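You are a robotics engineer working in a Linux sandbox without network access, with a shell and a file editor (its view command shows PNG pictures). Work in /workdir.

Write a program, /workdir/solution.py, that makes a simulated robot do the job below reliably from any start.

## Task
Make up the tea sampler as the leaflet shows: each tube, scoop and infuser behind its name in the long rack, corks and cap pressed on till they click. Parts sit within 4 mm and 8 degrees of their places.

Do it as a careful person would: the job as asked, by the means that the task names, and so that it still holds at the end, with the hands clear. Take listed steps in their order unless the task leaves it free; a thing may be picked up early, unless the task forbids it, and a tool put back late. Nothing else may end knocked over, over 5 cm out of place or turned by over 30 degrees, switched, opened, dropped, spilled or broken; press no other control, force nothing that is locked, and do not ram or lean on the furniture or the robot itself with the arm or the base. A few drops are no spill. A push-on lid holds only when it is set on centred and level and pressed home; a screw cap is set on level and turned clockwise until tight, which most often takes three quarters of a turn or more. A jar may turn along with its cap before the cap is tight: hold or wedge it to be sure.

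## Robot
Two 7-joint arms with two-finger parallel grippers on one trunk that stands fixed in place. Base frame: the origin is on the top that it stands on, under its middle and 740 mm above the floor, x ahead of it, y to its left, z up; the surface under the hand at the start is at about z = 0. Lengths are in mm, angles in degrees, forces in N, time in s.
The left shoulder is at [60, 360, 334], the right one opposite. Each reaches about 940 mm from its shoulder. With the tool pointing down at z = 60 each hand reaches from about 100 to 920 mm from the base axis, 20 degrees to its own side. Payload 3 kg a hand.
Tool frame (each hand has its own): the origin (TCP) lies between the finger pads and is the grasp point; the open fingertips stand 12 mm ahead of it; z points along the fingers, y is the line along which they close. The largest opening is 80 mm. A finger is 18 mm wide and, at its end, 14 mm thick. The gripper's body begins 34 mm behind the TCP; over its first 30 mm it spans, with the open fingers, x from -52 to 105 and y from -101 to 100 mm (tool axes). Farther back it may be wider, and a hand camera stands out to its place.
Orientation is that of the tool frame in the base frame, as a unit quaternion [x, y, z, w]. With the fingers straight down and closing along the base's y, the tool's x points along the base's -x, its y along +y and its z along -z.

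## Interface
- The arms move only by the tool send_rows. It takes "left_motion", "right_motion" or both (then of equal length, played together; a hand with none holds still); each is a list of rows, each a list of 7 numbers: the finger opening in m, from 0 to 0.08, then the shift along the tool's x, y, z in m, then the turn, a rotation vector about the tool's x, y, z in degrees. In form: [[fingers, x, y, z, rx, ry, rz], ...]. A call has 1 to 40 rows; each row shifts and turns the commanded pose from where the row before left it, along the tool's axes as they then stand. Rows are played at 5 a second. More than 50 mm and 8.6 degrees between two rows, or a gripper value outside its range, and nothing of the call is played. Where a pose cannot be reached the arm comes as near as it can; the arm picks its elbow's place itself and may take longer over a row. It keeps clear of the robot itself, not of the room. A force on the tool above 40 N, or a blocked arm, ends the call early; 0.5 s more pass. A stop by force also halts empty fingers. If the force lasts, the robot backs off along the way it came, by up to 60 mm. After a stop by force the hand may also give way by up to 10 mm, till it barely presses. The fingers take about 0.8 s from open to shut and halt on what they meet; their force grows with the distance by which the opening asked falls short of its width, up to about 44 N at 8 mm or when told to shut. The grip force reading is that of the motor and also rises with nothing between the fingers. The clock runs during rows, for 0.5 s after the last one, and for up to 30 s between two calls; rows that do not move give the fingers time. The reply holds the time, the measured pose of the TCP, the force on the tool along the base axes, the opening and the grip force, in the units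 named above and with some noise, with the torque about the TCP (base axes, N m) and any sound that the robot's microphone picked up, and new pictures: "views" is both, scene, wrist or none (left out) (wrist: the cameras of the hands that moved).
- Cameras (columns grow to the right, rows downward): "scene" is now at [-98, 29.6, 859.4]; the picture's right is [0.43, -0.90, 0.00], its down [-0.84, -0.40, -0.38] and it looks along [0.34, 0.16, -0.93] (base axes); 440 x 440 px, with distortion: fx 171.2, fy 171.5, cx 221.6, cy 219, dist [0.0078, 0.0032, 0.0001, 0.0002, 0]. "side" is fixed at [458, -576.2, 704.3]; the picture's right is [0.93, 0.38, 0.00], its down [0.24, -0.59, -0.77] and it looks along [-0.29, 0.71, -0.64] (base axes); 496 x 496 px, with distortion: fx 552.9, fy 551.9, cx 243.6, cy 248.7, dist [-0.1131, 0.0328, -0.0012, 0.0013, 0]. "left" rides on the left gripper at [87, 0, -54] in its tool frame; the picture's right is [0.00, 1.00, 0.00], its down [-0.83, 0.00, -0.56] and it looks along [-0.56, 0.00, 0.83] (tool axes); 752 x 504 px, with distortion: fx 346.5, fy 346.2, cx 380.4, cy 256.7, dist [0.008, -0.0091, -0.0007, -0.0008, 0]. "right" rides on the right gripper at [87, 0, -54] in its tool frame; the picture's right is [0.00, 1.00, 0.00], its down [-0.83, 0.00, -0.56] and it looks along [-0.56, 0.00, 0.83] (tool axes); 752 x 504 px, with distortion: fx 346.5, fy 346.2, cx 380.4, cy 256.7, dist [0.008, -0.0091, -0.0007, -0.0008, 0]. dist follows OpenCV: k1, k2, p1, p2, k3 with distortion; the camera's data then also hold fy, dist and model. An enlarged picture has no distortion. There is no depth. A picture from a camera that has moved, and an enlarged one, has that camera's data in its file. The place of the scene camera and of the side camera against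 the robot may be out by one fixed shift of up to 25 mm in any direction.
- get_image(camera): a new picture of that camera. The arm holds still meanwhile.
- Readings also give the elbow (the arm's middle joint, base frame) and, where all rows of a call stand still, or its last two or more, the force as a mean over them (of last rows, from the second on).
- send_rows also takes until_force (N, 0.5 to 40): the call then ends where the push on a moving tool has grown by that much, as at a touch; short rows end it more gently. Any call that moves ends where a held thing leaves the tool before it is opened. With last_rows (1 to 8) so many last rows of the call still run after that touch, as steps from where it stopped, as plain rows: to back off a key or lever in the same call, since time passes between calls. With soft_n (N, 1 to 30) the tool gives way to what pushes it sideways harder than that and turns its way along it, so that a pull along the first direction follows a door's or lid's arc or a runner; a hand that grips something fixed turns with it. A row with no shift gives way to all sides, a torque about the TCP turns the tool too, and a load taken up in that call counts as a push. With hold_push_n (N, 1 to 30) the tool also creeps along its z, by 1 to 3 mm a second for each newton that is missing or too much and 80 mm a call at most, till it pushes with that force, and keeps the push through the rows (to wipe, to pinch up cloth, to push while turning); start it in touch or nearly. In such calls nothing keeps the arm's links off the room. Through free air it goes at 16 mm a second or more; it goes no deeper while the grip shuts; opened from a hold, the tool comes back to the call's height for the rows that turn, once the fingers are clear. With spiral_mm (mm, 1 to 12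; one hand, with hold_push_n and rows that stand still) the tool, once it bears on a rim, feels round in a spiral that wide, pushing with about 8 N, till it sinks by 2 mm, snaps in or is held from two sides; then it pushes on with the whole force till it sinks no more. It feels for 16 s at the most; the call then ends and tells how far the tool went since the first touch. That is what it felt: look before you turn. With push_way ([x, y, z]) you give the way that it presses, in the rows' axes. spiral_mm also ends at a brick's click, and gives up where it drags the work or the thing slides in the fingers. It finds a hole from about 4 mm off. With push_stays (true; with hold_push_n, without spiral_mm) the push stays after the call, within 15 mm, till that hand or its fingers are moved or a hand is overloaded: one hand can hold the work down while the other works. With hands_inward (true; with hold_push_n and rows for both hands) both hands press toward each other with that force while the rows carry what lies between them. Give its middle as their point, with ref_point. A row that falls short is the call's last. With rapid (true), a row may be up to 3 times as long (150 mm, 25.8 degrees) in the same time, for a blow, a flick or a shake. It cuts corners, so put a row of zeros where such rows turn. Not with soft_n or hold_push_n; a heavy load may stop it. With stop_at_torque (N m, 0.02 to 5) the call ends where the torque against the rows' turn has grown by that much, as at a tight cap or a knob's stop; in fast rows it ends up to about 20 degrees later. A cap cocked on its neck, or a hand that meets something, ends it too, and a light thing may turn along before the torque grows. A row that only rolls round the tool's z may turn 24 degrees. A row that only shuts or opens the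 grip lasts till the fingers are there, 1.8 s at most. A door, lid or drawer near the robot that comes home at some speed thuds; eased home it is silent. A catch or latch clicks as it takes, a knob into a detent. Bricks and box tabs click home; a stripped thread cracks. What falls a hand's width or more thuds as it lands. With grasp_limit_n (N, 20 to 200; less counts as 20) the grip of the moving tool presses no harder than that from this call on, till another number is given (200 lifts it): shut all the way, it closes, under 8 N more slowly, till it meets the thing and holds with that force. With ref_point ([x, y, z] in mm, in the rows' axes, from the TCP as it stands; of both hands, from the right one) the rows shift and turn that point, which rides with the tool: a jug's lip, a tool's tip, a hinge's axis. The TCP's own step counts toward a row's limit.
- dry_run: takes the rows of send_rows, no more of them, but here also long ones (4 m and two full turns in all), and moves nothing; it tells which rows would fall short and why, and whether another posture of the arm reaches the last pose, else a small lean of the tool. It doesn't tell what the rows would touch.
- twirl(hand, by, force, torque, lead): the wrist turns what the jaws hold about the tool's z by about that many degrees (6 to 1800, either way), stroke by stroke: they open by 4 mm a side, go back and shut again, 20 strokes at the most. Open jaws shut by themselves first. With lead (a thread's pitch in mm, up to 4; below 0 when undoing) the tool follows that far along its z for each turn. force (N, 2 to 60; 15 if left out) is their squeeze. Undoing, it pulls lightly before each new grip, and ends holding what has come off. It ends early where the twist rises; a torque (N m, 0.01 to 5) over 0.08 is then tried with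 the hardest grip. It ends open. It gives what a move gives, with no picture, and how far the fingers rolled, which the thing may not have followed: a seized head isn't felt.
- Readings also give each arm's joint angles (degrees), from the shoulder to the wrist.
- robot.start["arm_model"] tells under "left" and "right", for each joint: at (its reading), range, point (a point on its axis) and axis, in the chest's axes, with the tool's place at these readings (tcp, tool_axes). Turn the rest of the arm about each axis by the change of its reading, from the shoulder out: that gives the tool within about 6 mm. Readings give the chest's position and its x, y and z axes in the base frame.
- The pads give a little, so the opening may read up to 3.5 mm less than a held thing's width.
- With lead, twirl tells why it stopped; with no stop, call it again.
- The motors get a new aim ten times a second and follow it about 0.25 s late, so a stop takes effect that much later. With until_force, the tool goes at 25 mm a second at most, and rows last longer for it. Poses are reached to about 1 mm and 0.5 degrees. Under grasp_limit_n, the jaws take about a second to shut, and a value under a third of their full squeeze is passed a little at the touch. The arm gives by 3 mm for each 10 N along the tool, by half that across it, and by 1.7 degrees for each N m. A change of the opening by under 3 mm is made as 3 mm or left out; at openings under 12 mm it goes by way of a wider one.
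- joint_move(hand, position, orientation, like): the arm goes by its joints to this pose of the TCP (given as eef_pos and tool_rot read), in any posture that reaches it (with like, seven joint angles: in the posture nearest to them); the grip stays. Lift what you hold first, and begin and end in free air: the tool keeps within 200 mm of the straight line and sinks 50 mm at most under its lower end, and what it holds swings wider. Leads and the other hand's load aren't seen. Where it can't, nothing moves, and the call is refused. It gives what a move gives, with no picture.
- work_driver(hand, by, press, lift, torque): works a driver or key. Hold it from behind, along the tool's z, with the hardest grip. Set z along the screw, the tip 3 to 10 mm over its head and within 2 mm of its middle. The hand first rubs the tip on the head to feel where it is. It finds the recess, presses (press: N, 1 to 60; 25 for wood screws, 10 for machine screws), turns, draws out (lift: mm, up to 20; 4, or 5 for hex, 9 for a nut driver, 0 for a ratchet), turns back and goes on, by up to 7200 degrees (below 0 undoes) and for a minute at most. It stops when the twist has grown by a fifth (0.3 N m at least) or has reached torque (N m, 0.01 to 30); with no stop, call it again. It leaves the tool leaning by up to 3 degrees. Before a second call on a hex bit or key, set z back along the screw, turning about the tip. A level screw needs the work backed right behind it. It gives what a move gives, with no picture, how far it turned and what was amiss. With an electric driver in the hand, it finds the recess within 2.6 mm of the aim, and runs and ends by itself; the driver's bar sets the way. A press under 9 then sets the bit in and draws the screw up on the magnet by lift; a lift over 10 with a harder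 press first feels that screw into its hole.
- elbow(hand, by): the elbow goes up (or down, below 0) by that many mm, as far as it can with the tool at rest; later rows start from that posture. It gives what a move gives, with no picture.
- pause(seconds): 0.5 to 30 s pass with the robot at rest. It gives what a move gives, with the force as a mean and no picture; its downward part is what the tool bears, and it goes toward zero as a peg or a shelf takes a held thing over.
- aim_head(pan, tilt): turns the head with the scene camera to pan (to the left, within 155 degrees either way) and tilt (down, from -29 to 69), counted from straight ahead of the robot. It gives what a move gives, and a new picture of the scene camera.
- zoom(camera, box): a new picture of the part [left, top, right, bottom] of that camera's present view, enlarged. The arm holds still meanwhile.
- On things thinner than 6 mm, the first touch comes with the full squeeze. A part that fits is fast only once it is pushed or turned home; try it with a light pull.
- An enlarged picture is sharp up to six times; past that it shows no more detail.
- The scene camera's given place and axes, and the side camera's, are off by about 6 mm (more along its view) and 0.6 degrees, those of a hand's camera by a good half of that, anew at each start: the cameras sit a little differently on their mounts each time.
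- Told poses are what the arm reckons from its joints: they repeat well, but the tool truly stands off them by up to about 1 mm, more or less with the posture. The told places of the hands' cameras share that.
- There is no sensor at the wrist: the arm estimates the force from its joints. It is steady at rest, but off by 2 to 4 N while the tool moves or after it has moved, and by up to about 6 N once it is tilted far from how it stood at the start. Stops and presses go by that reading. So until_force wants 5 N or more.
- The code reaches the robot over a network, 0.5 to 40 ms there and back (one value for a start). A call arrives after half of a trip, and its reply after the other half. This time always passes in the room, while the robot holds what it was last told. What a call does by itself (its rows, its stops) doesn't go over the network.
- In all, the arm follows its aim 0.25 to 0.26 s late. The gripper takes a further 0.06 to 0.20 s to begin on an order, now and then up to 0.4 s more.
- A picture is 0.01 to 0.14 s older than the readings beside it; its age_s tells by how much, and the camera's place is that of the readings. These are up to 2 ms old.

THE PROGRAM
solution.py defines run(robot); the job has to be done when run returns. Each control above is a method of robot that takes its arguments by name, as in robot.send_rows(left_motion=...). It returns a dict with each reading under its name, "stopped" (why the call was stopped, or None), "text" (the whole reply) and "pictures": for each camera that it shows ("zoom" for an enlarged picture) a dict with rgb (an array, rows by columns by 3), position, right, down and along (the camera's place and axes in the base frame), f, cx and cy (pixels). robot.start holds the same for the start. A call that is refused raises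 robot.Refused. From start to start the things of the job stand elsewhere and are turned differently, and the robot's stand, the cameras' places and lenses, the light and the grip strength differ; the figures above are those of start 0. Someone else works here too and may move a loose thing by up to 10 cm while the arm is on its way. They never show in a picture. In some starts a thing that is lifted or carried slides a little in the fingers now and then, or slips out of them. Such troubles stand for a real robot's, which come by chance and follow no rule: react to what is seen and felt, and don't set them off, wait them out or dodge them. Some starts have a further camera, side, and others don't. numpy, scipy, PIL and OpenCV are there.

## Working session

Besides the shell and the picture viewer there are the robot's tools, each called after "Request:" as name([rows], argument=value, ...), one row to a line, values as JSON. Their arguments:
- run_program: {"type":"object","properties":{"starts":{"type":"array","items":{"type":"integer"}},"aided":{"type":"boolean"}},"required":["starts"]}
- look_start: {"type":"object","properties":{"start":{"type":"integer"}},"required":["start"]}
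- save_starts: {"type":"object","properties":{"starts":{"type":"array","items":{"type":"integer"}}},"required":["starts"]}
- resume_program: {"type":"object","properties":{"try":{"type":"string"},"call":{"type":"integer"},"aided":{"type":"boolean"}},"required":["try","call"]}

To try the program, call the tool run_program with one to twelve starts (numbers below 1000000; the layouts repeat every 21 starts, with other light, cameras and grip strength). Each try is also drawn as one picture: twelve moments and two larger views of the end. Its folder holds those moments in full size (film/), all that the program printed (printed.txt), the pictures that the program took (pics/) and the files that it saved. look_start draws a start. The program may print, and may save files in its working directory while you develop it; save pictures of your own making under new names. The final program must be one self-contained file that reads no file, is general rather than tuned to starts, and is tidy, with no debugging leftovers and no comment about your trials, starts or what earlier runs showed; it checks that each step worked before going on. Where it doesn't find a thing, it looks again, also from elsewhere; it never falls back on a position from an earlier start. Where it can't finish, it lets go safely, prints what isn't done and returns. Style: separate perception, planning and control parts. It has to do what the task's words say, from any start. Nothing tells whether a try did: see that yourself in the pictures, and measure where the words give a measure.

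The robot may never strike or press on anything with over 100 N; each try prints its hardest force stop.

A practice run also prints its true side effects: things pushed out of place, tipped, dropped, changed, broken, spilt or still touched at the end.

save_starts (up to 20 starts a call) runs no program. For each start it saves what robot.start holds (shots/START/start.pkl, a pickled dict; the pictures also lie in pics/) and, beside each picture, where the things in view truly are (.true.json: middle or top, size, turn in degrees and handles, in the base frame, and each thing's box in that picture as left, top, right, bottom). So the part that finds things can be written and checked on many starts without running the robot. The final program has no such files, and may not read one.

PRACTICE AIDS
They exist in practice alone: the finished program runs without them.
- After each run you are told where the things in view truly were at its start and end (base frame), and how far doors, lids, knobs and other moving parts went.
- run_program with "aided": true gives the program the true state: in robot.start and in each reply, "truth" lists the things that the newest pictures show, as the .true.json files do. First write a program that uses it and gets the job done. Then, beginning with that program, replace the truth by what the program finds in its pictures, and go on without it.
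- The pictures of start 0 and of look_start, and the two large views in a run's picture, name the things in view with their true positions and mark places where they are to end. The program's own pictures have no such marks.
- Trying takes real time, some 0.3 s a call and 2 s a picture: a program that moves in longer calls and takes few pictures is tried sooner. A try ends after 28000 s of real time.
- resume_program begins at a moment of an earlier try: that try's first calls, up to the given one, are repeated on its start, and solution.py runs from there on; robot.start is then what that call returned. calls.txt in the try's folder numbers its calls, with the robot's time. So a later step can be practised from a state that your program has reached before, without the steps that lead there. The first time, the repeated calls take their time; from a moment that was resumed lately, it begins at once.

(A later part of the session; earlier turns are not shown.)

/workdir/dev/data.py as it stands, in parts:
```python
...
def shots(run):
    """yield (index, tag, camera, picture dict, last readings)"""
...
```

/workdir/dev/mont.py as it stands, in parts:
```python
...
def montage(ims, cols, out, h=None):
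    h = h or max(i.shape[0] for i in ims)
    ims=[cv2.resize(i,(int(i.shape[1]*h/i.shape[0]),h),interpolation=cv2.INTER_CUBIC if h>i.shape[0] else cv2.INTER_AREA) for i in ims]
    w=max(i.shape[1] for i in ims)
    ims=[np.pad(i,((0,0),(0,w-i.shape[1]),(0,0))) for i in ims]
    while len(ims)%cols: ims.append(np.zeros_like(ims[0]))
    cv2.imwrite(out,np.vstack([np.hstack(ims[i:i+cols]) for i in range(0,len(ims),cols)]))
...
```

```bash
cd /workdir && cat dev/src/25_scene.py
```

```text
# ======================================================================== perception: what is known of the scene

@dataclass(eq=False)
class Kind:
    """A kind of part. Heights count from its foot."""
    height: float
    radius: float
    opaque: float  # it hides what is behind it up to this height
    grip: float  # where the TCP takes it
    outline: callable
    image: str  # the picture's channel in which its outline stands out
    plug: float = 0.0  # how deep it goes into what it stoppers


TUBE = Kind(100.0, 13.0, BAND_HIGH, 90.0, band_outline, "white")
KINDS = {**{tea: TUBE for tea in TEAS},
         "scoop": Kind(108.0, 13.5, 108.0, 89.0, scoop_outline, "grey"),
         "infuser": Kind(100.0, 9.0, 100.0, 90.0, infuser_outline, "grey"),
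         "cork": Kind(27.0, 13.5, 27.0, 21.0, stopper_outline(CORK_HEAD, CORK_PLUG), "grey", 11.0),
         "cap": Kind(26.0, 10.5, 26.0, 20.0, stopper_outline(CAP_HEAD, CAP_PLUG), "warmth", 9.0)}
ROBOT_BLOCKS = (
    [Block(np.array([60.0, y, 65]), (0, 0, 65), radius=62) for y in (-360, 360)]
    + [Block(np.array([60.0, y, 0]), (0, 0, 10), radius=78) for y in (-360, 360)]
    + [Block(np.array([-25.0, y, 20]), (40, 60, 40), radius=32) for y in (-360, 360)]
    + [Block(np.array([0.0, 0, 0]), (0, 0, 40), radius=52), Block(np.array([-15.0, 0, 85]), (82, 26, 10), radius=6),
       Block(np.array([-60.0, 0, 475]), (12, 8, 385), turn_by([0, -8.5, 0]), 10),
       Block(np.array([-110.0, 0, 860]), (0, 0, 0), radius=90)])
TOP = Block(np.array([300.0, 0, -100]), (900, 1500, 100))
WALL = Block(np.array([880.0, 0, 0]), (200, 1500, 1500))
LOW_AIR = Block(np.array([300.0, 0, 0]), (900, 1500, 130))  # all that stands on the table, but for the leaflets
ANY_LEAFLET = Block(np.array([680.0, 0, 0]), (200, 1500, 270))


@dataclass(eq=False)
class Place:
    """Where a part is, or is to go: in or over a hole of the rack, in a stand, or on the table."""
    foot: np.ndarray
    yaw: float = 0.0  # where the scoop's mouth faces, or where a lying part's top points
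    hole: str = None
    depth: float = 0.0  # how far under a rim the foot is
    lying: bool = False

    @property
    def axes(self):
        return turn_z(self.yaw) @ turn_by([0, 90 * self.lying, 0])


@dataclass(eq=False)
class Part:
    name: str
    place: Place

    @property
    def kind(self):
        return KINDS[self.name]

    @property
    def middle(self):
        return self.place.foot + self.place.axes[:, 2] * self.kind.height / 2

    def body(self, height):
        foot, axes, radius = self.place.foot, self.place.axes, self.kind.radius + 0.5
        if self.place.lying:
            return Block(foot + axes[:, 2] * height / 2, (radius, radius, height / 2), axes)
        return Can(foot, foot[2], foot[2] + height, radius)


class Scene:
    def __init__(self):
        self.rack, self.ground, self.parts = None, None, []
        self.stands, self.leaflets = [], [ANY_LEAFLET]

    def seat(self, hole, stopper=None):
        """The place in this hole of the rack or, for a stopper, on what stands in it."""
        rim, depth = (RACK_FLOOR + 100, KINDS[stopper].plug) if stopper else (RACK_TOP, RACK_TOP - RACK_FLOOR)
        foot = turn_z(self.rack[2]) @ [HOLES[hole][0], 0, 0] + at_height(self.rack, rim - depth)
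        return Place(foot, self.rack[2] - 90, hole, depth)

    def at(self, hole, stopper=False):
        """The part that stands in this hole, or the stopper on it, or None."""
        return next((part for part in self.parts if part.place.hole == hole and bool(part.kind.plug) == stopper), None)

    def named(self, name):
        return [part for part in self.parts if part.name == name]

    def move_rack(self, pose):
        """Takes the rack, and what stands in it, to be at this pose."""
        turn = turn_z(pose[2] - self.rack[2])
        for part in self.parts:
            if part.place.hole:
                part.place.foot = turn @ (part.place.foot - at_height(self.rack, 0)) + at_height(pose, 0)
                part.place.yaw += pose[2] - self.rack[2]
        self.rack = np.array(pose)

    def furniture(self):
        centre, axes = at_height(self.rack, 0), turn_z(self.rack[2])
        return [TOP, WALL, Block(centre, (182, 24, RACK_TOP), axes), Block(centre, (188, 45, 6), axes),
                *self.stands, *self.leaflets]

    def solids(self, without=None):
        return self.furniture() + [part.body(part.kind.height) for part in self.parts if part is not without]

    def screens(self, without=None):
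        return self.furniture()[1:] + ROBOT_BLOCKS + [part.body(part.kind.opaque) for part in self.parts if part is not without]

    def airspace(self):
        """What a travelling arm keeps clear of."""
        return [LOW_AIR, WALL, *self.leaflets]


def locate(views, kind, place, screens, reach):
    """Where a part near `place` is in the views, and the share of its outline that shows there.

    `reach` is how many mm from `place` its edges are sought.
    """
    def placed(values):
        return replace(place, foot=values[:3], yaw=values[3])

    def outline(values, view):
        return seen_from(view, kind.outline, values[:3], placed(values).axes)

    guess = np.array([*place.foot, place.yaw])
    seen = {view: in_sight(view.position, outline(guess, view).points, screens) for view in views}
    views = [view for view in views if seen[view].any()]
    if not views:
        return place, 0.0
    pixels = max(reach * views[-1].scale(place.foot + kind.grip * UP), 3.0)
    fit = fit_outline(views, lambda values, view: outline(values, view).where(seen[view]), guess,
                      [4.0, 4.0, 0.7, 15.0 if place.lying else 1.0], np.geomspace(pixels, 2.0, 4), kind.image)
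    return placed(fit.values), fit.support


def locate_rack(views, scene, hole, screens):
    """The rack's pose by the rims of this empty hole and those near it, and the share of them that shows there."""
    near = [name for name in HOLES if not scene.at(name) and abs(HOLES[name][0] - HOLES[hole][0]) < 80]
    rims = Outline.join([holes_outline([hole], 40), holes_outline(near)])
    rims.points[:, 0] -= HOLES[hole][0]
    guess = np.array([*scene.seat(hole).foot[:2], 0.0, scene.rack[2]])

    def outline(values):
        return rims.placed(values[:3], turn_z(values[3]))

    seen = {view: in_sight(view.position, outline(guess).points, screens) for view in views}
    fit = fit_outline(views, lambda values, view: outline(values).where(seen[view]), guess, [3, 3, 0.7, 0.2], (7, 4, 2, 2))
    yaw = fit.values[3]
    return np.r_[fit.values[:2] - turn_z(yaw)[:2, 0] * HOLES[hole][0], yaw], fit.support


def read_stands(views, scene):
    """Enters the stands, their tubes and their tools into the scene."""
    stands = find_stands(views)
    places = [stand_places(*stand) for stand in stands]
    scene.stands = [Block(at_height((feet[1] + feet[4]) / 2, 0), (57, 82, STAND_TOP), turn_z(pose[2]))
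                    for (pose, _), feet in zip(stands, places)]
    teas = name_teas(views, [foot for feet in places for foot in feet[:4]])
    scene.parts = [Part(tea, Place(foot, depth=STAND_TOP - STAND_FLOOR)) for tea, foot in teas.items()]
    if len(stands) == 2:
        tools = [Place(feet[4], pose[2] + 180, depth=STAND_TOP - STAND_FLOOR)
                 for (pose, _), feet in zip(stands, places)]
        tools.sort(key=lambda place: tint_at(views, place.foot + 100 * UP, 6) @ [-1, 1])  # wood first, then steel
        scene.parts += [Part(name, place) for name, place in zip(("scoop", "infuser"), tools)]


def settle_stopper(views, kind, spot, screens):
    """How a stopper near this spot stands or lies on the table, and the share of its outline that shows so."""
    upright = locate(views, kind, Place(at_height(spot, 0)), screens, 4.0)
    if upright[1] > 0.85:
        return upright
    guesses = [Place(at_height(spot, kind.radius) - 15 * turn_z(yaw)[:, 0], yaw, lying=True) for yaw in range(0, 360, 30)]
    lying = max((locate(views, kind, guess, screens, 5.0) for guess in guesses), key=lambda found: found[1])
    return lying if lying[1] > upright[1] + 0.05 else upright


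def read_stoppers(views, scene):
    """Enters the corks and the cap on the table into the scene, in place of those known before."""
    scene.parts = [part for part in scene.parts if part.place.hole or not part.kind.plug]
    solids, screens = scene.solids() + ROBOT_BLOCKS, scene.screens()
    for name, spot in find_stoppers(views, scene.ground):
        if least_distance(at_height(spot, 20)[None], solids) > 10:
            place, support = settle_stopper(views, KINDS[name], spot, screens)
            DBG.append((name,place.foot.round(1).tolist(),round(support,2),place.lying and round(place.yaw)))
            if support > 0.55:
                scene.parts.append(Part(name, place))
```

```bash
cd /workdir && cat dev/src/30_arm.py dev/src/35_route.py dev/src/40_reach.py
```

```text
# ======================================================================== planning: the arms

# The left arm is the mirror image of the right one. Joint angles are the robot's readings.
SHOULDER = np.array([60.0, -360.0, 334.0])
MIRROR = {"left": np.array([1.0, -1.0, 1.0]), "right": np.ones(3)}
UPPER_ARM, FOREARM, ELBOW_OFFSET, WRIST_OFFSET, WRIST_TO_TCP = 316.0, 384.0, 82.5, 88.0, 207.0
LINKS = [(0, 0, 0), (0, 0, -1), (0, UPPER_ARM, 1), (ELBOW_OFFSET, 0, 1),
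         (-ELBOW_OFFSET, FOREARM, -1), (0, 0, 1), (WRIST_OFFSET, 0, 1)]  # offset, length, quarter twists
JOINT_SIGN = np.array([1, 1, 1, -1, 1, -1, 1])
JOINT_ZERO = np.array([0, 0, 0, 0, 0, 180, 0])
JOINT_LOW = np.array([-164.0, -99, -164, 6, -164, -33, -209])
JOINT_HIGH = np.array([164.0, 99, 164, 174, 164, 179, 119])

# Balls (link, x, y, z, radius) that cover an arm; link 7 is the tool.
BALLS = np.array(
    [(0, 0, 0, -170, 56), (0, 0, 0, -130, 56), (0, 0, -20, -85, 56), (0, 0, -50, -45, 56), (0, 0, -74, 0, 56),
     (0, 0, -30, 0, 56), (1, 0, 0, 30, 56), (1, 0, 0, 74, 56), (1, 0, -45, 50, 56), (1, 0, -85, 20, 56),
     (1, 0, -130, 0, 56), (1, 0, -170, 0, 56), (2, 0, 0, -100, 56), (2, 15, 10, -65, 56), (2, 50, 35, -30, 55),
     (2, 82, 56, 0, 56), (2, 82, 20, 0, 56), (3, 0, 0, 20, 56), (3, 0, 0, 56, 56), (3, -45, 35, 35, 55),
     (3, -75, 70, 8, 56), (3, -82, 105, 0, 56), (4, 0, 0, -225, 56), (4, 0, 15, -195, 52), (4, 0, 55, -165, 38),
     (4, 0, 78, -130, 32), (4, 0, 88, -95, 32), (4, 0, 92, -60, 35), (4, 0, 82, 0, 50), (4, 0, 35, 0, 50),
     (5, 0, 0, 8, 50), (5, 45, 10, 3, 50), (5, 88, -10, 0, 46), (5, 88, 38, 0, 46), (6, 0, 0, 68, 46)]
    + [(7, 0, y, z, 27) for y in (-80, -40, 0, 40, 80) for z in (-56, -88)]
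    + [(7, 0, -70, -122, 24), (7, 0, 70, -122, 24), (7, -36, 0, -60, 26), (7, 90, 0, -58, 22), (7, 55, 0, -78, 14),
       (7, 0, -50, -20, 16), (7, 0, 50, -20, 16), (7, 0, -47, 3, 11), (7, 0, 47, 3, 11)], float)
BALL_LINK = BALLS[:, 0].astype(int)
ON_TOOL = BALL_LINK == 7
SELF_PAIRS = np.array([(i, j) for i, a in enumerate(BALL_LINK) for j, b in enumerate(BALL_LINK)
                       if (a <= 1 and b >= 4 and j > 23) or (a in (2, 3) and b == 7) or (a == 4 and b == 7)]).T


def link_frames(hand, joints):
    """Frames (..., 8, 4, 4) of the seven links and the tool."""
    q = np.radians(np.asarray(joints, float) * JOINT_SIGN + JOINT_ZERO)
    frame = np.broadcast_to(np.eye(4), q.shape[:-1] + (4, 4)).copy()
    frame[..., :3, 3] = SHOULDER
    frames = []
    for i, (offset, length, sa) in enumerate(LINKS):
        ca, c, s = 1 - abs(sa), np.cos(q[..., i]), np.sin(q[..., i])
        step = np.zeros_like(frame)
        step[..., 0, 0], step[..., 0, 1] = c, -s
        step[..., 1, 0], step[..., 1, 1] = s * ca, c * ca
        step[..., 2, 0], step[..., 2, 1] = s * sa, c * sa
        step[..., 1:3, 2] = -sa, ca
        step[..., 3] = offset, -sa * length, ca * length, 1
        frame = frame @ step
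        frames.append(frame)
    to_tool = np.diag([-1.0, -MIRROR[hand][1], 1.0, 1.0])
    to_tool[2, 3] = WRIST_TO_TCP
    frames = np.stack(frames + [frame @ to_tool], -3)
    frames[..., :3, :] *= MIRROR[hand][:, None]
    return frames


def tool_pose(hand, joints):
    frame = link_frames(hand, joints)[..., 7, :, :]
    return frame[..., :3, 3], frame[..., :3, :3]


def ball_centres(frames):
    own = frames[..., BALL_LINK, :3, :]
    return (own[..., :3] @ BALLS[:, 1:4, None])[..., 0] + own[..., 3]


def postures(hand, position, axes, step=4.0):
    """All postures within the joint ranges that give this tool pose, by steps of the last joint."""
    flip = MIRROR[hand]
    position, axes = position * flip, axes * flip[:, None] * flip
    q7 = np.radians(np.arange(JOINT_LOW[6] + 1, JOINT_HIGH[6], step))
    x6 = np.outer(-np.cos(q7), axes[:, 0]) + np.outer(np.sin(q7), axes[:, 1])
    z6 = np.cross(axes[:, 2], x6)
    span = SHOULDER - (position - WRIST_TO_TCP * axes[:, 2] - WRIST_OFFSET * x6)
    d = norm(span)
    back = span / d[:, None]
    upper, fore = np.hypot(UPPER_ARM, ELBOW_OFFSET), np.hypot(FOREARM, ELBOW_OFFSET)
    e1 = z6 - dot(back, z6)[:, None] * back
    with np.errstate(invalid="ignore", divide="ignore"):
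        at_shoulder = np.arccos((d * d + upper ** 2 - fore ** 2) / (2 * d * upper)) + np.arctan(ELBOW_OFFSET / UPPER_ARM)
        at_wrist = np.arccos((d * d + fore ** 2 - upper ** 2) / (2 * d * fore)) + np.arctan(ELBOW_OFFSET / FOREARM)
        swivel = np.arccos(-dot(back, z6) / np.tan(at_wrist) / norm(e1))[:, None]
        e1 = e1 / norm(e1)[:, None]
    a, b = at_shoulder[:, None], at_wrist[:, None]
    found = []
    for side in (1, -1):
        out = np.cos(swivel) * e1 + side * np.sin(swivel) * np.cross(back, e1)
        z5 = -np.cos(b) * back - np.sin(b) * out
        z3, x3 = -np.cos(a) * back + np.sin(a) * out, -np.sin(a) * back - np.cos(a) * out
        z4, x5 = np.cross(x3, z3), np.cross(z5, z6)
        q5 = np.arctan2(-dot(x5, z4), dot(x5, np.cross(z5, z4)))
        q6 = (1.5 * np.pi - np.arctan2(dot(x6, z5), dot(x6, x5))) % (2 * np.pi) - np.pi / 2
        for facing in (1, -1):
            q1 = np.arctan2(facing * z3[:, 1], facing * z3[:, 0])
            q2 = facing * np.arccos(np.clip(z3[:, 2], -1, 1))
            z2 = np.stack([-np.sin(q1), np.cos(q1), 0 * q1], -1)
            q3 = np.arctan2(dot(x3, z2), dot(x3, np.cross(z2, z3)))
            found.append(np.stack([q1, q2, q3, at_shoulder + at_wrist, q5, q6, q7], -1))
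    found = np.degrees(np.concatenate(found))
    return found[joint_margin(found) >= 0]


def joint_margin(joints):
    return np.minimum(joints - JOINT_LOW, JOINT_HIGH - joints).min(-1)


def jacobian(hand, frames):
    """Tool speed (m, rad) for each radian of a joint."""
    axis = frames[..., :7, :3, 2] * (JOINT_SIGN * MIRROR[hand][1])[:, None]
    lever = (frames[..., 7:, :3, 3] - frames[..., :7, :3, 3]) / 1000
    return np.concatenate([np.cross(axis, lever), axis], -1).swapaxes(-1, -2)


def least_step(jac, error):
    gram = jac @ jac.swapaxes(-1, -2) + 1e-5 * np.eye(jac.shape[-2])
    return np.degrees(jac.swapaxes(-1, -2) @ np.linalg.solve(gram, error[..., None]))[..., 0]


def follow(hand, joints, position, axes, step=20.0):
    """Postures (steps, n, 7) along a straight line to a pose, as the robot picks them when it plays rows."""
    joints = np.atleast_2d(joints).astype(float)
    start, start_axes = tool_pose(hand, joints[0])
    turn = turn_of(axes @ start_axes.T)
    count = int(max(norm(position - start) / step, norm(turn) / 6)) + 1
    path = []
    for t in np.linspace(0, 1, count + 1)[1:]:
        aim, aim_axes = start + t * (position - start), turn_by(t * turn) @ start_axes
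        for _ in range(2):
            frames = link_frames(hand, joints)
            twist = np.cross(frames[:, 7, :3, :3].swapaxes(1, 2), aim_axes.T).sum(1) / 2
            error = np.concatenate([(aim - frames[:, 7, :3, 3]) / 1000, twist], -1)
            joints = joints + least_step(jacobian(hand, frames), error)
        path.append(joints)


# ======================================================================== planning: postures and routes

@dataclass
class Load:
    """What a hand carries: balls (x, y, z, radius) and its upward axis in the tool frame, and the tilt it bears."""
    balls: np.ndarray
    axis: np.ndarray
    tilt: float


class Space:
    """The room as one arm meets it."""
    WRIST_SLACK = 22.0  # the balls of forearm and hand overlap before the real links touch

    def __init__(self, hand, other_joints, blocks, load=None):
        self.hand, self.load = hand, load
        self.blocks = blocks
        self.other = ball_centres(link_frames(other_hand(hand), other_joints))

    def clearance(self, joints, hand_too=True):
        """Least gap of each posture to the robot itself and the room; `hand_too` tests the hand against the room."""
        joints = np.atleast_2d(joints)
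        frames = link_frames(self.hand, joints)
        centres, radius = ball_centres(frames), BALLS[:, 4]
        i, j = SELF_PAIRS
        slack = self.WRIST_SLACK * (BALL_LINK[i] == 4)
        gap = (norm(centres[:, i] - centres[:, j]) - radius[i] - radius[j] + slack).min(1)
        moving = BALL_LINK >= 2
        centres, radius, on_tool = centres[:, moving], radius[moving], ON_TOOL[moving]
        if self.load and hand_too:
            carried = self.load.balls[:, :3] @ frames[:, 7, :3, :3].swapaxes(1, 2) + frames[:, 7:, :3, 3]
            centres, radius = np.concatenate([centres, carried], 1), np.r_[radius, self.load.balls[:, 3]]
        squares = dot(centres, centres)[..., None] + dot(self.other, self.other) - 2 * centres @ self.other.T
        gap = np.minimum(gap, (np.sqrt(np.maximum(squares, 0)) - radius[:, None] - BALLS[:, 4]).min((1, 2)) - 15)
        if not hand_too:
            centres, radius = centres[:, ~on_tool], radius[~on_tool]
        for block in ROBOT_BLOCKS + self.blocks:
            gap = np.minimum(gap, (block.distance(centres) - radius).min(1))
        return gap

    def comfort(self, path, hand_too=True):
        """For paths (steps, n, 7): 1 far from joint stops, singular postures and obstacles, 0 or less if unusable."""
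        flat = path.reshape(-1, 7)
        jac = jacobian(self.hand, link_frames(self.hand, flat)) * np.array([1, 1, 1, 0.3, 0.3, 0.3])[:, None]
        agility = np.sqrt(np.maximum(np.linalg.eigvalsh(jac @ jac.swapaxes(1, 2))[:, 0], 0))
        marks = np.minimum.reduce([(joint_margin(flat) - 1) / 14, (agility - 0.012) / 0.05,
                                   (self.clearance(flat, hand_too) - 5) / 35])
        return np.minimum(marks, 1).reshape(path.shape[:-1]).min(0)

    def tilt(self, joints):
        return np.degrees(np.arccos(np.clip((tool_pose(self.hand, joints)[1] @ self.load.axis)[..., 2], -1, 1)))

    def levelled(self, joints):
        """The nearest posture that holds the load upright."""
        for _ in range(6):
            frames = link_frames(self.hand, joints)
            twist = np.cross(frames[7, :3, :3] @ self.load.axis, UP)
            joints = joints + least_step(jacobian(self.hand, frames)[3:5], twist[:2])
            joints = np.clip(joints, JOINT_LOW + 3, JOINT_HIGH - 3)
        return joints

    def leg(self, a, b, need, depth=3):
        """Postures that lead from a to b by straight joint moves, or None. `need(joints)` is the gap to keep."""
        line = np.linspace(a, b, int(np.abs(b - a).max() / 2.5) + 3)
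        tcp = tool_pose(self.hand, line)[0]
        tipped = self.load and self.tilt(line).max() > self.load.tilt
        swings = (norm(tcp - np.linspace(tcp[0], tcp[-1], len(tcp))).max() > 130
                  or tcp[:, 2].min() < min(tcp[0, 2], tcp[-1, 2]) - 35)
        if not tipped and not swings:
            return [b] if (self.clearance(line) >= need(line)).all() else None
        if depth == 0:
            return None
        middle = self.levelled((a + b) / 2) if tipped else (a + b) / 2
        first = self.leg(a, middle, need, depth - 1)
        second = first and self.leg(middle, b, need, depth - 1)
        return second and first + second

    def route(self, start, goal, rng, gap=25.0):
        """Postures that lead from start to goal with a gap to everything, or None."""
        ends = np.array([start, goal])
        end_gaps = self.clearance(ends) - 3

        def need(line):
            away = np.abs(line[:, None] - ends).max(-1)
            return np.minimum((end_gaps + 0.5 * np.maximum(away - 6, 0)).min(1), gap)

        found = self.leg(start, goal, need)
        for count in (150, 600, 1500):
            found = found or self.search(np.concatenate([ends, self.stopovers(ends, count, gap, rng)]), need)
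        return found

    def stopovers(self, ends, count, gap, rng):
        """Free postures scattered around the line between two postures, and close around each."""
        t = np.clip(rng.uniform(-0.3, 1.3, (3 * count, 1)), 0, 1)
        spread = rng.uniform(5, 25 + count / 15, (3 * count, 1))
        joints = ends[0] + t * (ends[1] - ends[0]) + spread * rng.normal(size=(3 * count, 7))
        joints = np.clip(joints, JOINT_LOW + 4, JOINT_HIGH - 4)
        if self.load:
            joints = np.array([self.levelled(q) for q in joints])
            joints = joints[self.tilt(joints) < self.load.tilt / 2]
        return joints[self.clearance(joints) > gap + 5][:count]

    def search(self, nodes, need):
        """Shortest route from node 0 to node 1; legs are only tested once a candidate route uses them."""
        length = norm((nodes[:, None] - nodes) * [1.2, 1.2, 1, 1, 0.6, 0.6, 0.3])
        cost, legs = 20 + length * (1 + length / 200), {}
        for _ in range(120):
            total, before = dijkstra(cost, indices=0, return_predecessors=True)
            if total[1] > 1e5:
                return None
            chain = [1]
            while chain[0] != 0:
                chain.insert(0, before[chain[0]])
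            steps = list(zip(chain, chain[1:]))
            for a, b in steps:
                if (a, b) not in legs:
                    legs[a, b] = self.leg(nodes[a], nodes[b], need)
                if legs[a, b] is None:
                    cost[a, b] = cost[b, a] = 1e6
            if all(legs[step] for step in steps):
                return [q for step in steps for q in legs[step]]
        return None


def other_hand(hand):
    return HANDS[hand == HANDS[0]]


def joint_distance(a, b):
    return norm((a - b) * [1.2, 1.2, 1, 1, 0.7, 0.7, 0.4])


# ======================================================================== planning: grasps

@dataclass
class Stance:
    """How a hand stands at a spot, the posture from which it comes straight down there, and how good that is."""
    hand: str
    yaw: float
    lean: float
    hover: np.ndarray
    mark: float

    @property
    def axes(self):
        return tool_axes(self.yaw, self.lean)


def hand_room(point, lean, yaws, opening, blocks):
    """For each yaw, 1 if the hand has ample room at this point and above it, 0 or less if it has none."""
    blocks = [block for block in blocks + ROBOT_BLOCKS if block.distance(point + 60 * UP) < 200]
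    axes = np.array([tool_axes(yaw, lean).T for yaw in yaws])
    fingers = least_distance(np.concatenate(finger_parts(opening)) @ axes + point, blocks)
    body = np.min([least_distance(HAND_BODY @ axes + point + rise * UP, blocks) for rise in (0, 45)], 0)
    return np.minimum(np.minimum((fingers - 1.5) / 4, (body - 2.5) / 5), 1)


def stances(space, point, lean, yaws, opening, rise):
    """The usable stances with the TCP at this point, best first."""
    found = []
    for yaw, room in zip(yaws, hand_room(point, lean, yaws, opening, space.blocks)):
        axes = tool_axes(yaw, lean)
        low = postures(space.hand, point, axes) if room > 0 else []
        if len(low):
            comfort = space.comfort(low[None], hand_too=False)
            low = low[[i for i in np.argsort(-comfort)[:40] if comfort[i] > 0]]
        if len(low):
            path = np.concatenate([low[None], follow(space.hand, low, point + rise * UP, axes, step=40.0)])
            for hover, comfort in zip(path[-1], space.comfort(path, hand_too=False)):
                if comfort > 0:
                    found.append(Stance(space.hand, yaw, lean, hover, min(comfort, room)))
    return sorted(found, key=lambda stance: -stance.mark)


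def vantages(space, start, target, distance, slant, yaw):
    """Postures whose camera looks at the target from about that far, `slant` off the vertical, facing about `yaw`."""
    found = []
    for swing in (0, -25, 25, -50, 50, -80, 80, -120, 120, 180):
        for further in (0, 60):
            axes = tool_axes(yaw + swing, slant - CAMERA_SLANT)
            position = target - axes @ (CAMERA_AXES[:, 2] * (distance + further) + CAMERA_PLACE)
            options = postures(space.hand, position, axes, step=8.0)
            if len(options):
                comfort = space.comfort(options[None])
                marks = np.minimum(comfort, 0.7) - joint_distance(options, start) / 500 - abs(swing) / 100 - further / 200
                best = np.argmax(np.where(comfort > 0.3, marks, -np.inf))
                if comfort[best] > 0.3:
                    found.append((marks[best], options[best]))
    return [joints for _, joints in sorted(found, key=lambda pair: -pair[0])]
```

```bash
cd /workdir && cat dev/src/50_rig.py dev/t1.py dev/log.py dev/data.py dev/an11.py dev/show.py
```

```text
# ======================================================================== control

class Setback(Exception):
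    """A step did not work out; the job looks again and tries anew."""


class Rig:
    """The robot's controls in terms of poses in the base frame, with its latest readings."""

    def __init__(self, robot):
        self.robot, self.reading = robot, robot.start
        self.aim = {hand: self.pose(hand) for hand in HANDS}  # the commanded pose, from which rows go on
        self.opening = {hand: min(self.width(hand), 80.0) for hand in HANDS}
        self.mount = {hand: np.zeros(6) for hand in HANDS}

    def pose(self, hand):
        return (np.array(self.reading[f"{hand}_eef_pos"], float),
                Rotation.from_quat(self.reading[f"{hand}_tool_rot"]).as_matrix())

    def joints(self, hand):
        return np.array(self.reading[f"{hand}_joint angles"], float)

    def force(self, hand):
        return np.array(self.reading.get(f"{hand}_mean force", self.reading[f"{hand}_ft_force"]), float)

    def width(self, hand):
        return self.reading[f"{hand}_width"]

    def heard(self, *sounds):
        return any(sound in str(self.reading.get("heard")) for sound in sounds)

    def line(self, hand, position=None, axes=None, opening=None, step=40.0, rest=0, **options):
        """Moves the TCP straight to a pose, `step` mm a row, and rests for some rows. False if it was stopped."""
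        start, start_axes = self.aim[hand]
        position, axes = start if position is None else position, start_axes if axes is None else axes
        if opening is not None:
            self.opening[hand] = opening
        turn = turn_of(start_axes.T @ axes)
        count = min(int(max(norm(position - start) / step, norm(turn) / 7)) + 1, 40 - rest)
        rows = [np.r_[(position - start) @ start_axes @ turn_by(turn * i / count) / 1000, turn] / count
                for i in range(count)] + [np.zeros(6)] * rest
        motion = [[self.opening[hand] / 1000, *row.tolist()] for row in rows]
        self.reading = self.robot.send_rows(**{f"{hand}_motion": motion}, **options)
        stopped = self.reading["stopped"]
        if not stopped:
            self.aim[hand] = position, axes
        elif "row's line" in stopped:
            share = (self.pose(hand)[0] - start) @ (position - start) / max(norm(position - start) ** 2, 1e-6)
            self.aim[hand] = start + share * (position - start), start_axes @ turn_by(share * turn)
        else:
            self.aim[hand] = self.pose(hand)
        return not stopped

    def look(self, hand, position=None, **options):
        """The hand camera's view, taken at rest after a straight move to `position`, if one is given."""
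        if not self.line(hand, position, rest=1, views="wrist", **options):
            raise Setback(self.reading["stopped"])
        return View(self.reading["pictures"][hand], self.pose(hand)[0], self.width(hand), self.mount[hand])

    def swing(self, hand, joints):
        """Goes to a posture by a joint move. False if the robot refused it."""
        position, axes = tool_pose(hand, joints)
        try:
            self.reading = self.robot.joint_move(hand=hand, position=position.tolist(), like=joints.tolist(),
                                                 orientation=Rotation.from_matrix(axes).as_quat().tolist())
        except self.robot.Refused:
            return False
        if self.reading["stopped"]:
            self.aim[hand] = self.pose(hand)
            raise Setback(self.reading["stopped"])
        self.aim[hand] = position, axes
        return True


PARK = np.array([0.0, -55, 0, 80, 0, 60, 0])
BLANKET=[Block(np.array([300.,0,0]),(600,1500,130)),Block(np.array([720.,0,0]),(200,1500,290)),Block(np.array([860.,0,0]),(200,1500,1500))]
def run(robot):
    g=Rig(robot); rng=np.random.default_rng(0)
    space=lambda h: Space(h,g.joints(other_hand(h)),BLANKET)
    def travel(h,goals):
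        for k,q in enumerate(goals[:4]):
            path=space(h).route(g.joints(h),q,rng)
            if path and all(g.swing(h,w) for w in path): return True
            print('no way',k,path is None,g.joints(h).round(),q.round())
    for h in HANDS:
        p=g.pose(h)[0]; g.line(h,np.array([min(p[0],500),p[1],380]))
    for h in HANDS: travel(h,[PARK]*3)
    V={}
    for h,ys in (('left',(600,350,100)),('right',(-400,-180,40))):
        robot.tag='survey'
        V[h]=[g.look(h) for y in ys if travel(h,vantages(space(h),g.joints(h),np.array([300.,y,0]),500,6,0))]
        if h=='left': travel(h,[PARK]*3)
    pose=find_rack(V['left']+V['right']); print(pose)
    for h in HANDS[::-1]:
        robot.tag='calib'
        for slant,yaw in ((30,90),(10,0),(30,-90)):
            if travel(h,vantages(space(h),g.joints(h),at_height(pose,42),280,slant,yaw)): g.look(h)
        if h=='right': travel(h,[PARK]*3)


# ---- development logging
import pickle as _pk, time as _tm, os as _os
class _Spy:
    def __init__(s, robot):
        s._r = robot; s.Refused = robot.Refused; s.start = robot.start; s.log = []
        s._keep('start', {}, robot.start)
    def _keep(s, name, k, r):
        d = {a: b for a, b in r.items() if a != 'pictures'}
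        d['pics'] = {c: {a: b for a, b in p.items() if a != 'rgb'} for c, p in r.get('pictures', {}).items()}
        s.log.append((name, k, d, getattr(s, 'tag', None)))
    def __getattr__(s, name):
        if name.startswith('_') or name == 'tag': raise AttributeError(name)
        f = getattr(s._r, name)
        def call(**k):
            try: r = f(**k)
            except s.Refused as e:
                print('   REFUSED', name, e); s.log.append((name, k, {'refused': str(e), 'pics': {}}, None)); raise
            s._keep(name, k, r)
            if r.get('stopped'): print('   stopped', len(s.log) - 1, name, r['stopped'])
            return r
        return call
_run = run
def run(robot):
    spy = _Spy(robot); t = _tm.time(); c = _tm.process_time()
    try: _run(spy)
    finally:
        _pk.dump(spy.log, open('log.pkl', 'wb')); print('real', round(_tm.time() - t), 'cpu', round(_tm.process_time() - c))
import pickle, glob, os, json, cv2, numpy as np
def shots(run):
    """yield (index, tag, camera, picture dict, last readings)"""
    log=pickle.load(open(run+'/log.pkl','rb'))
    files=sorted(glob.glob(run+'/pics/*.png')); byn={}
    metas=[(f,json.load(open(f[:-4]+'.json'))) for f in files]
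    last=None; k=0; out=[]
    for i,(n,a,r,t) in enumerate(log):
        if 'left_eef_pos' in r: last=r
        for cam,p in r['pics'].items():
            for j,(f,m) in enumerate(metas):
                if f.endswith('_'+cam+'.png') and np.allclose(m['position'],p['position']) and m.get('age_s')==p.get('age_s') and m['f']==p['f'] and m['cx']==p['cx']:
                    metas.pop(j); pic=dict(p); pic['file']=f
                    out.append((i,t,a.get('camera',cam),pic,last)); break
    return out
def withrgb(p):
    p=dict(p); p['rgb']=cv2.imread(p['file'])[:,:,::-1].copy(); return p
def truth(run):
    log=pickle.load(open(run+'/log.pkl','rb')); return log[0][2].get('truth')
def src(*names):
    return ''.join(open(f).read() for f in sorted(glob.glob('/workdir/dev/src/*.py')) if not names or any(os.path.basename(f).startswith(n) for n in names))
def views(G,run,hand,tags=None,mount=np.zeros(6)):
    out=[]
    for i,t,c,p,r in shots(run):
        if c==hand and (tags is None or t in tags):
            v=G['View'](withrgb(p),np.array(r[c+'_eef_pos']),r[c+'_width'],mount); v.index=i; v.tag=t; v.file=p['file']; v.r=r; out.append(v)
    return out
def draw(view,outlines,centre=None,half=60,size=400,gain=1.0):
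    uv=[view.project(o.points if hasattr(o,'points') else o) for o in outlines]
    c=np.concatenate(uv).mean(0) if centre is None else view.project(centre)
    s=size/(2*half); M=np.array([[s,0,size/2-s*c[0]],[0,s,size/2-s*c[1]]])
    im=cv2.warpAffine(np.clip(view.rgb*gain,0,255).astype(np.uint8)[:,:,::-1].copy(),M,(size,size),flags=cv2.INTER_CUBIC)
    for k,U in enumerate(uv):
        for u in U: cv2.circle(im,tuple(np.round(((u-c)*s+size/2)*4).astype(int).tolist()),5,[(0,255,0),(255,0,255),(255,255,0)][k%3],-1,cv2.LINE_AA,2)
    return im
def survey(G,n,tags=('survey',)):
    M=pickle.load(open('/workdir/dev/m13.pkl','rb'))[n]; run='/workdir/runs/%s_start%d'%('013' if n<33 else '014',n)
    return [v for h in ('left','right') for v in views(G,run,h,tags,M[h])],truth(run),M['pose']
import sys,time,warnings; sys.path.insert(0,'dev')
from data import *; from mont import montage
exec(src()); np.set_printoptions(precision=2,suppress=True,linewidth=200)
SC={}
for n in range(21+int(sys.argv[1]),42,2):
    S,T,rp=survey(globals(),n); t0=time.time(); DBG=[]
    sc=Scene(); sc.rack=rp; sc.ground=Ground(S); sc.leaflets=find_leaflets(sc.ground); read_stands(S,sc); read_stoppers(S,sc)
    tp={(t['name'].split()[0] if 'tube' in t['name'] else t['name'].split()[1]):t for t in T}
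    ce=max(min(norm(p.place.foot[:2]-t['centre'][:2]) for p in sc.named('cork')) for t in T if 'cork' in t['name'])
    print(n,round(time.time()-t0),len(sc.parts),len(sc.leaflets),'err',round(max(norm(p.place.foot[:2]-tp[p.name]['centre'][:2]) for p in sc.parts[:10]),1),round(ce,1),len(sc.named('cork')),len(sc.named('cap')),[d for d in DBG if .45<d[2]<.7 or d[3]],'min',min(d[2] for d in DBG if d[2]>.55))
    pickle.dump(sc,open('dev/sc%d.pkl'%n,'wb'))
import sys; sys.path.insert(0,'/workdir/dev')
from data import *; from mont import montage
run=sys.argv[1]; S=shots(run)
if len(sys.argv)==2: print(' '.join('%d:%s'%(i,t) for i,t,c,p,r in S))
else:
    ids=list(map(int,sys.argv[2].split(','))); box=list(map(int,sys.argv[3].split(','))) if len(sys.argv)>3 else [0,0,752,504]
    cols=int(sys.argv[4]) if len(sys.argv)>4 else 3; h=int(sys.argv[5]) if len(sys.argv)>5 else 360
    ims=[]
    for i,t,c,p,r in S:
        if i in ids:
            im=cv2.imread(p['file'])[box[1]:box[3],box[0]:box[2]]; im=cv2.resize(im,None,fx=h/im.shape[0],fy=h/im.shape[0],interpolation=cv2.INTER_CUBIC); cv2.putText(im,'%d %s'%(i,t),(5,15),0,.5,(0,255,0),1); ims.append(im)
    montage(ims,cols,'/workdir/v/a.png')
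```

View /workdir/start0/pics/000_side.png

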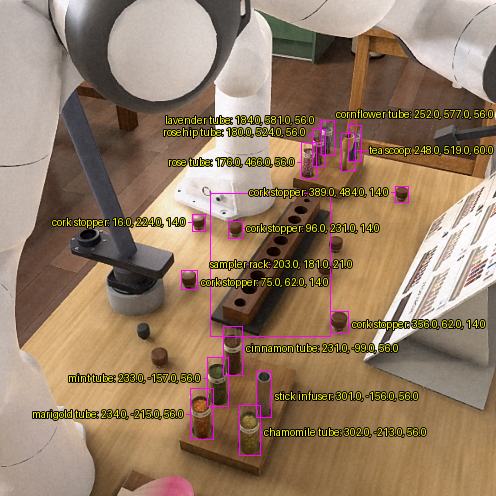

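```bash
cd /workdir && cat dev/an12.py dev/an13.py dev/ev_reach.py dev/layouts.py; ls runs; python3 dev/show.py runs/008_start1; python3 dev/show.py runs/010_start1
```

```text
import sys,time,warnings; sys.path.insert(0,'dev')
from data import *; from mont import montage
exec(src()); np.set_printoptions(precision=2,suppress=True,linewidth=200); ims=[]
for n,h in ((28,'left'),(28,'right'),(26,'left'),(32,'left')):
    run='runs/013_start%d'%n
    S={k:views(globals(),run,k,['survey']) for k in HANDS}; pose=find_rack(S['left']+S['right'])
    V=views(globals(),run,h,['calib'])+S[h][1:]; print(n,h,V[0].focal,V[0].centre,V[0].dist,[v.r[h+'_width'] for v in V])
    f=calibrate(V,pose); print('  all',f.values[:9],f.support)
    H=holes_outline(TEAS,12)
    def m(x,v): v.set_mount(x[:6]); return H.placed(at_height(x[6:8],0),turn_z(x[8]))
    g=fit_outline(V,m,np.r_[np.zeros(6),pose],[9,9,9,1,1,1,10,10,3],(12,9,6,4,2,2)); print('  holes',g)
    def m2(x,v): v.set_mount(x[:6]); return pad_outline().placed(v.tcp,v.tool_axes)
    for v in V: v.free[:]=1
    for x0 in (f.values[:6],g.values[:6]):
        print('  pads',fit_outline(V,m2,x0,[9,9,9,1,1,1],(12,9,6,4,2,2),faint=6))
    for v in V[:1]:
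        o=m2(f.values,v); px,nr,st=find_edges(v,o,4); print('   ',dot(px-v.project(o.points),nr).round(1)[::2])
import sys,time,warnings; sys.path.insert(0,'dev')
from data import *; from mont import montage
exec(src()); np.set_printoptions(precision=2,suppress=True,linewidth=200)
CH={'grey':lambda c:c.mean(2),'G-B':lambda c:2*(c[...,1]-c[...,2]),'hue':lambda c:4*(c[...,1]-.34*c[...,0]-.66*c[...,2]),'hue.2':lambda c:3*(c[...,1]-.2*c[...,0]-.8*c[...,2]),'mix':lambda c:2.5*(c[...,1]-.25*c[...,0]-.6*c[...,2])}
def prof(r,lo,hi,a,b):
    t=np.radians([0,30,60,90]); return np.concatenate([np.c_[r-a+a*np.sin(t),lo+a-a*np.cos(t)],np.c_[r-b+b*np.cos(t),hi-b+b*np.sin(t)]])
def head_only(P):
    def f(eye):
        c=17*UP; w,n=silhouette(eye,P,c),silhouette(eye,CORK_PLUG,c); return w.where(norm(n.points-c)<norm(w.points-c)-1)
    return f
D=[]
for n in (21,26,33,35,37,31):
    C,T,_=survey(globals(),n,('calib',))
    for t in T:
        if 'cork' in t['name']:
            p=at_height(t['centre'],0); D+=[(v,p) for v in C if v.colours(p[None])[1][0] and norm((v.position-p)[:2])<220]
def ev(ch,P):
    R=[]
    for v,p in D:
        if getattr(v,'ch',0)!=ch: v.x=CH[ch](v.rgb).astype(np.float32); v.ch=ch
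        O=seen_from(v,head_only(P),p,np.eye(3)); ft=fit_outline([v],lambda x,v:O.placed(at_height(x,0),np.eye(3)),[2,-1],[4,4],(5,3,2,2),'x'); R.append((ft.support,norm(ft.values)))
    a=np.array(R); return np.percentile(a[:,0],[0,5,25,50]),np.percentile(a[:,1],[50,75,95,100])
for ch in CH: print(ch,*ev(ch,prof(13.5,11,27,2.5,2.5)))
for args in ((13.5,11,27,1,2.5),(13.5,11,27,4,2.5),(13.5,11,27,2.5,4),(13.2,11,27,2.5,2.5),(13.0,11,27,2.5,2.5),(13.2,11,27,4,4),(13.2,13,27,4,2.5)): print(args,*ev('mix',prof(*args)))
import sys,time; sys.path.insert(0,'dev')
from data import *; from layouts import layout
exec(src())
PARK=np.array([0.,-55,0,80,0,60,0])
def world(L):
    B=[Block(np.array([300.,0,-50]),(600,1500,50))]
    rack=[t for t in L if 'rack' in t['name']][0]; c=at_height(rack['centre'],0); A=turn_z(rack['yaw'])
    B+=[Block(c,(182,24,42),A),Block(c,(188,45,6),A)]
    th={t['name'].split()[0] if 'tube' in t['name'] else t['name'].split()[1]:t for t in L if 'cork' not in t['name'] and 'rack' not in t['name']}
    cans={k:Can(np.array(t['centre']),0,t['foot_top_z'][1],t['size'][0]/2) for k,t in th.items()}
    corks=[np.array(t['centre']) for t in L if 'cork' in t['name']]
    for i,p in enumerate(corks): cans['cork%d'%i]=Can(p,0,27,13.5)
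    for a,b in (('rosehip','scoop'),('mint','infuser')):
        pa,pb=cans[a].centre,cans[b].centre; d=pb-pa
        B.append(Block(at_height((pa+pb)/2,0),(56,82,25),turn_z(np.degrees(np.arctan2(d[1],d[0])))))
    return B,cans,(lambda n:c+A@[HOLES[n][0],0,0]),rack['yaw']
Y=np.arange(-180,180,15.)
def best(h,p,lean,yaws,o,B,rise=130):
    s=stances(Space(h,PARK,B),p,lean,yaws,o,rise); return s[0].mark if s else 0
if __name__=='__main__':
  for n in map(int,sys.argv[1:]):
    B,cans,hole,ry=world(layout(n)); line=[]; t0=time.time()
    for k in TEAS+('scoop','infuser'):
        p=at_height(cans.pop(k).centre,97); H=at_height(hole(k),97); res=[]; A=B+list(cans.values())
        for lean in (0,15,30,-15):
            for h in HANDS:
                a=best(h,p,lean,Y,42,A); b=best(h,H,lean,Y,32,A) if a>0 else 0
                res.append((min(a,b),h[0],lean))
            if max(res)[0]>.45: break
        m=max(res); line.append('%s %s%d %.2f'%(k[:5],m[1],m[2],m[0])); cans[k+'_']=Can(H,0,106,13.5)
    print(n,' | '.join(line),round(time.time()-t0),flush=True)
import json, glob, numpy as np
def layout(n):
    out=[]
    for f in sorted(glob.glob(f'/workdir/shots/{n}/pics/*.true.json')):
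        d=json.load(open(f)); d=d if isinstance(d,list) else d.get('things',d)
        for t in d:
            if not any(t['name']==o['name'] and np.allclose(t['centre'],o['centre'],atol=3) for o in out): out.append(t)
    return out
if __name__=='__main__':
    for n in range(20):
        L=layout(n); print(n,len(L),sum('cork' in t['name'] for t in L),sum('tube' in t['name'] for t in L),[(t['name'],t['centre'],t['size']) for t in L if not any(k in t['name'] for k in('cork','tube','rack','scoop','stick'))])
002_start20
003_start0
004_start2
005_start0
005_start1
005_start2
006_start0
006_start1
006_start11
006_start19
006_start3
006_start4
006_start7
006_start8
007_start1
008_start1
009_start1
010_start1
011_start1
012_start1
013_start21
013_start22
013_start23
013_start24
013_start25
013_start26
013_start27
013_start28
013_start29
013_start30
013_start31
013_start32
014_start33
014_start34
014_start35
014_start36
014_start37
014_start38
014_start39
014_start40
014_start41
0:None 0:None 0:None 0:None 9:mint pre 10:mint pre 11:mint pre 12:mint held 13:mint held 16:mint place 17:mint place 58:mint place 59:mint place 60:mint place 61:mint place 64:lav pre 65:lav pre 66:lav pre 67:lav held 68:lav held 71:lav place 72:lav place 89:lav place 90:lav place 91:lav place 92:lav place 97:cork pre 98:cork pre 99:cork pre 100:cork held 101:cork held 103:cork place 104:cork place 113:cork place 114:cork place 115:cork place 116:cork place
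0:None 0:None 0:None 0:None 9:scoop 12:scoop 18:infuser 22:infuser 29:cap
```

```bash
cd /workdir && python3 - <<'E'
import sys; sys.path.insert(0,'dev')
from data import *; from mont import montage
ims=[]
for run in ('runs/008_start1','runs/010_start1'):
    for i,t,c,p,r in shots(run):
        if t and (p['f']<360 or '010' in run) and i in (9,12,16,58,97,100,103,113,18,22,29):
            im=cv2.imread(p['file']); im=cv2.resize(im,(500,335)); cv2.putText(im,'%d %s z=%.0f'%(i,t,r[c+'_eef_pos'][2]),(5,15),0,.5,(0,255,0),1); ims.append(im)
montage(ims,4,'v/a.png')
E
```

```text
(no output)
```

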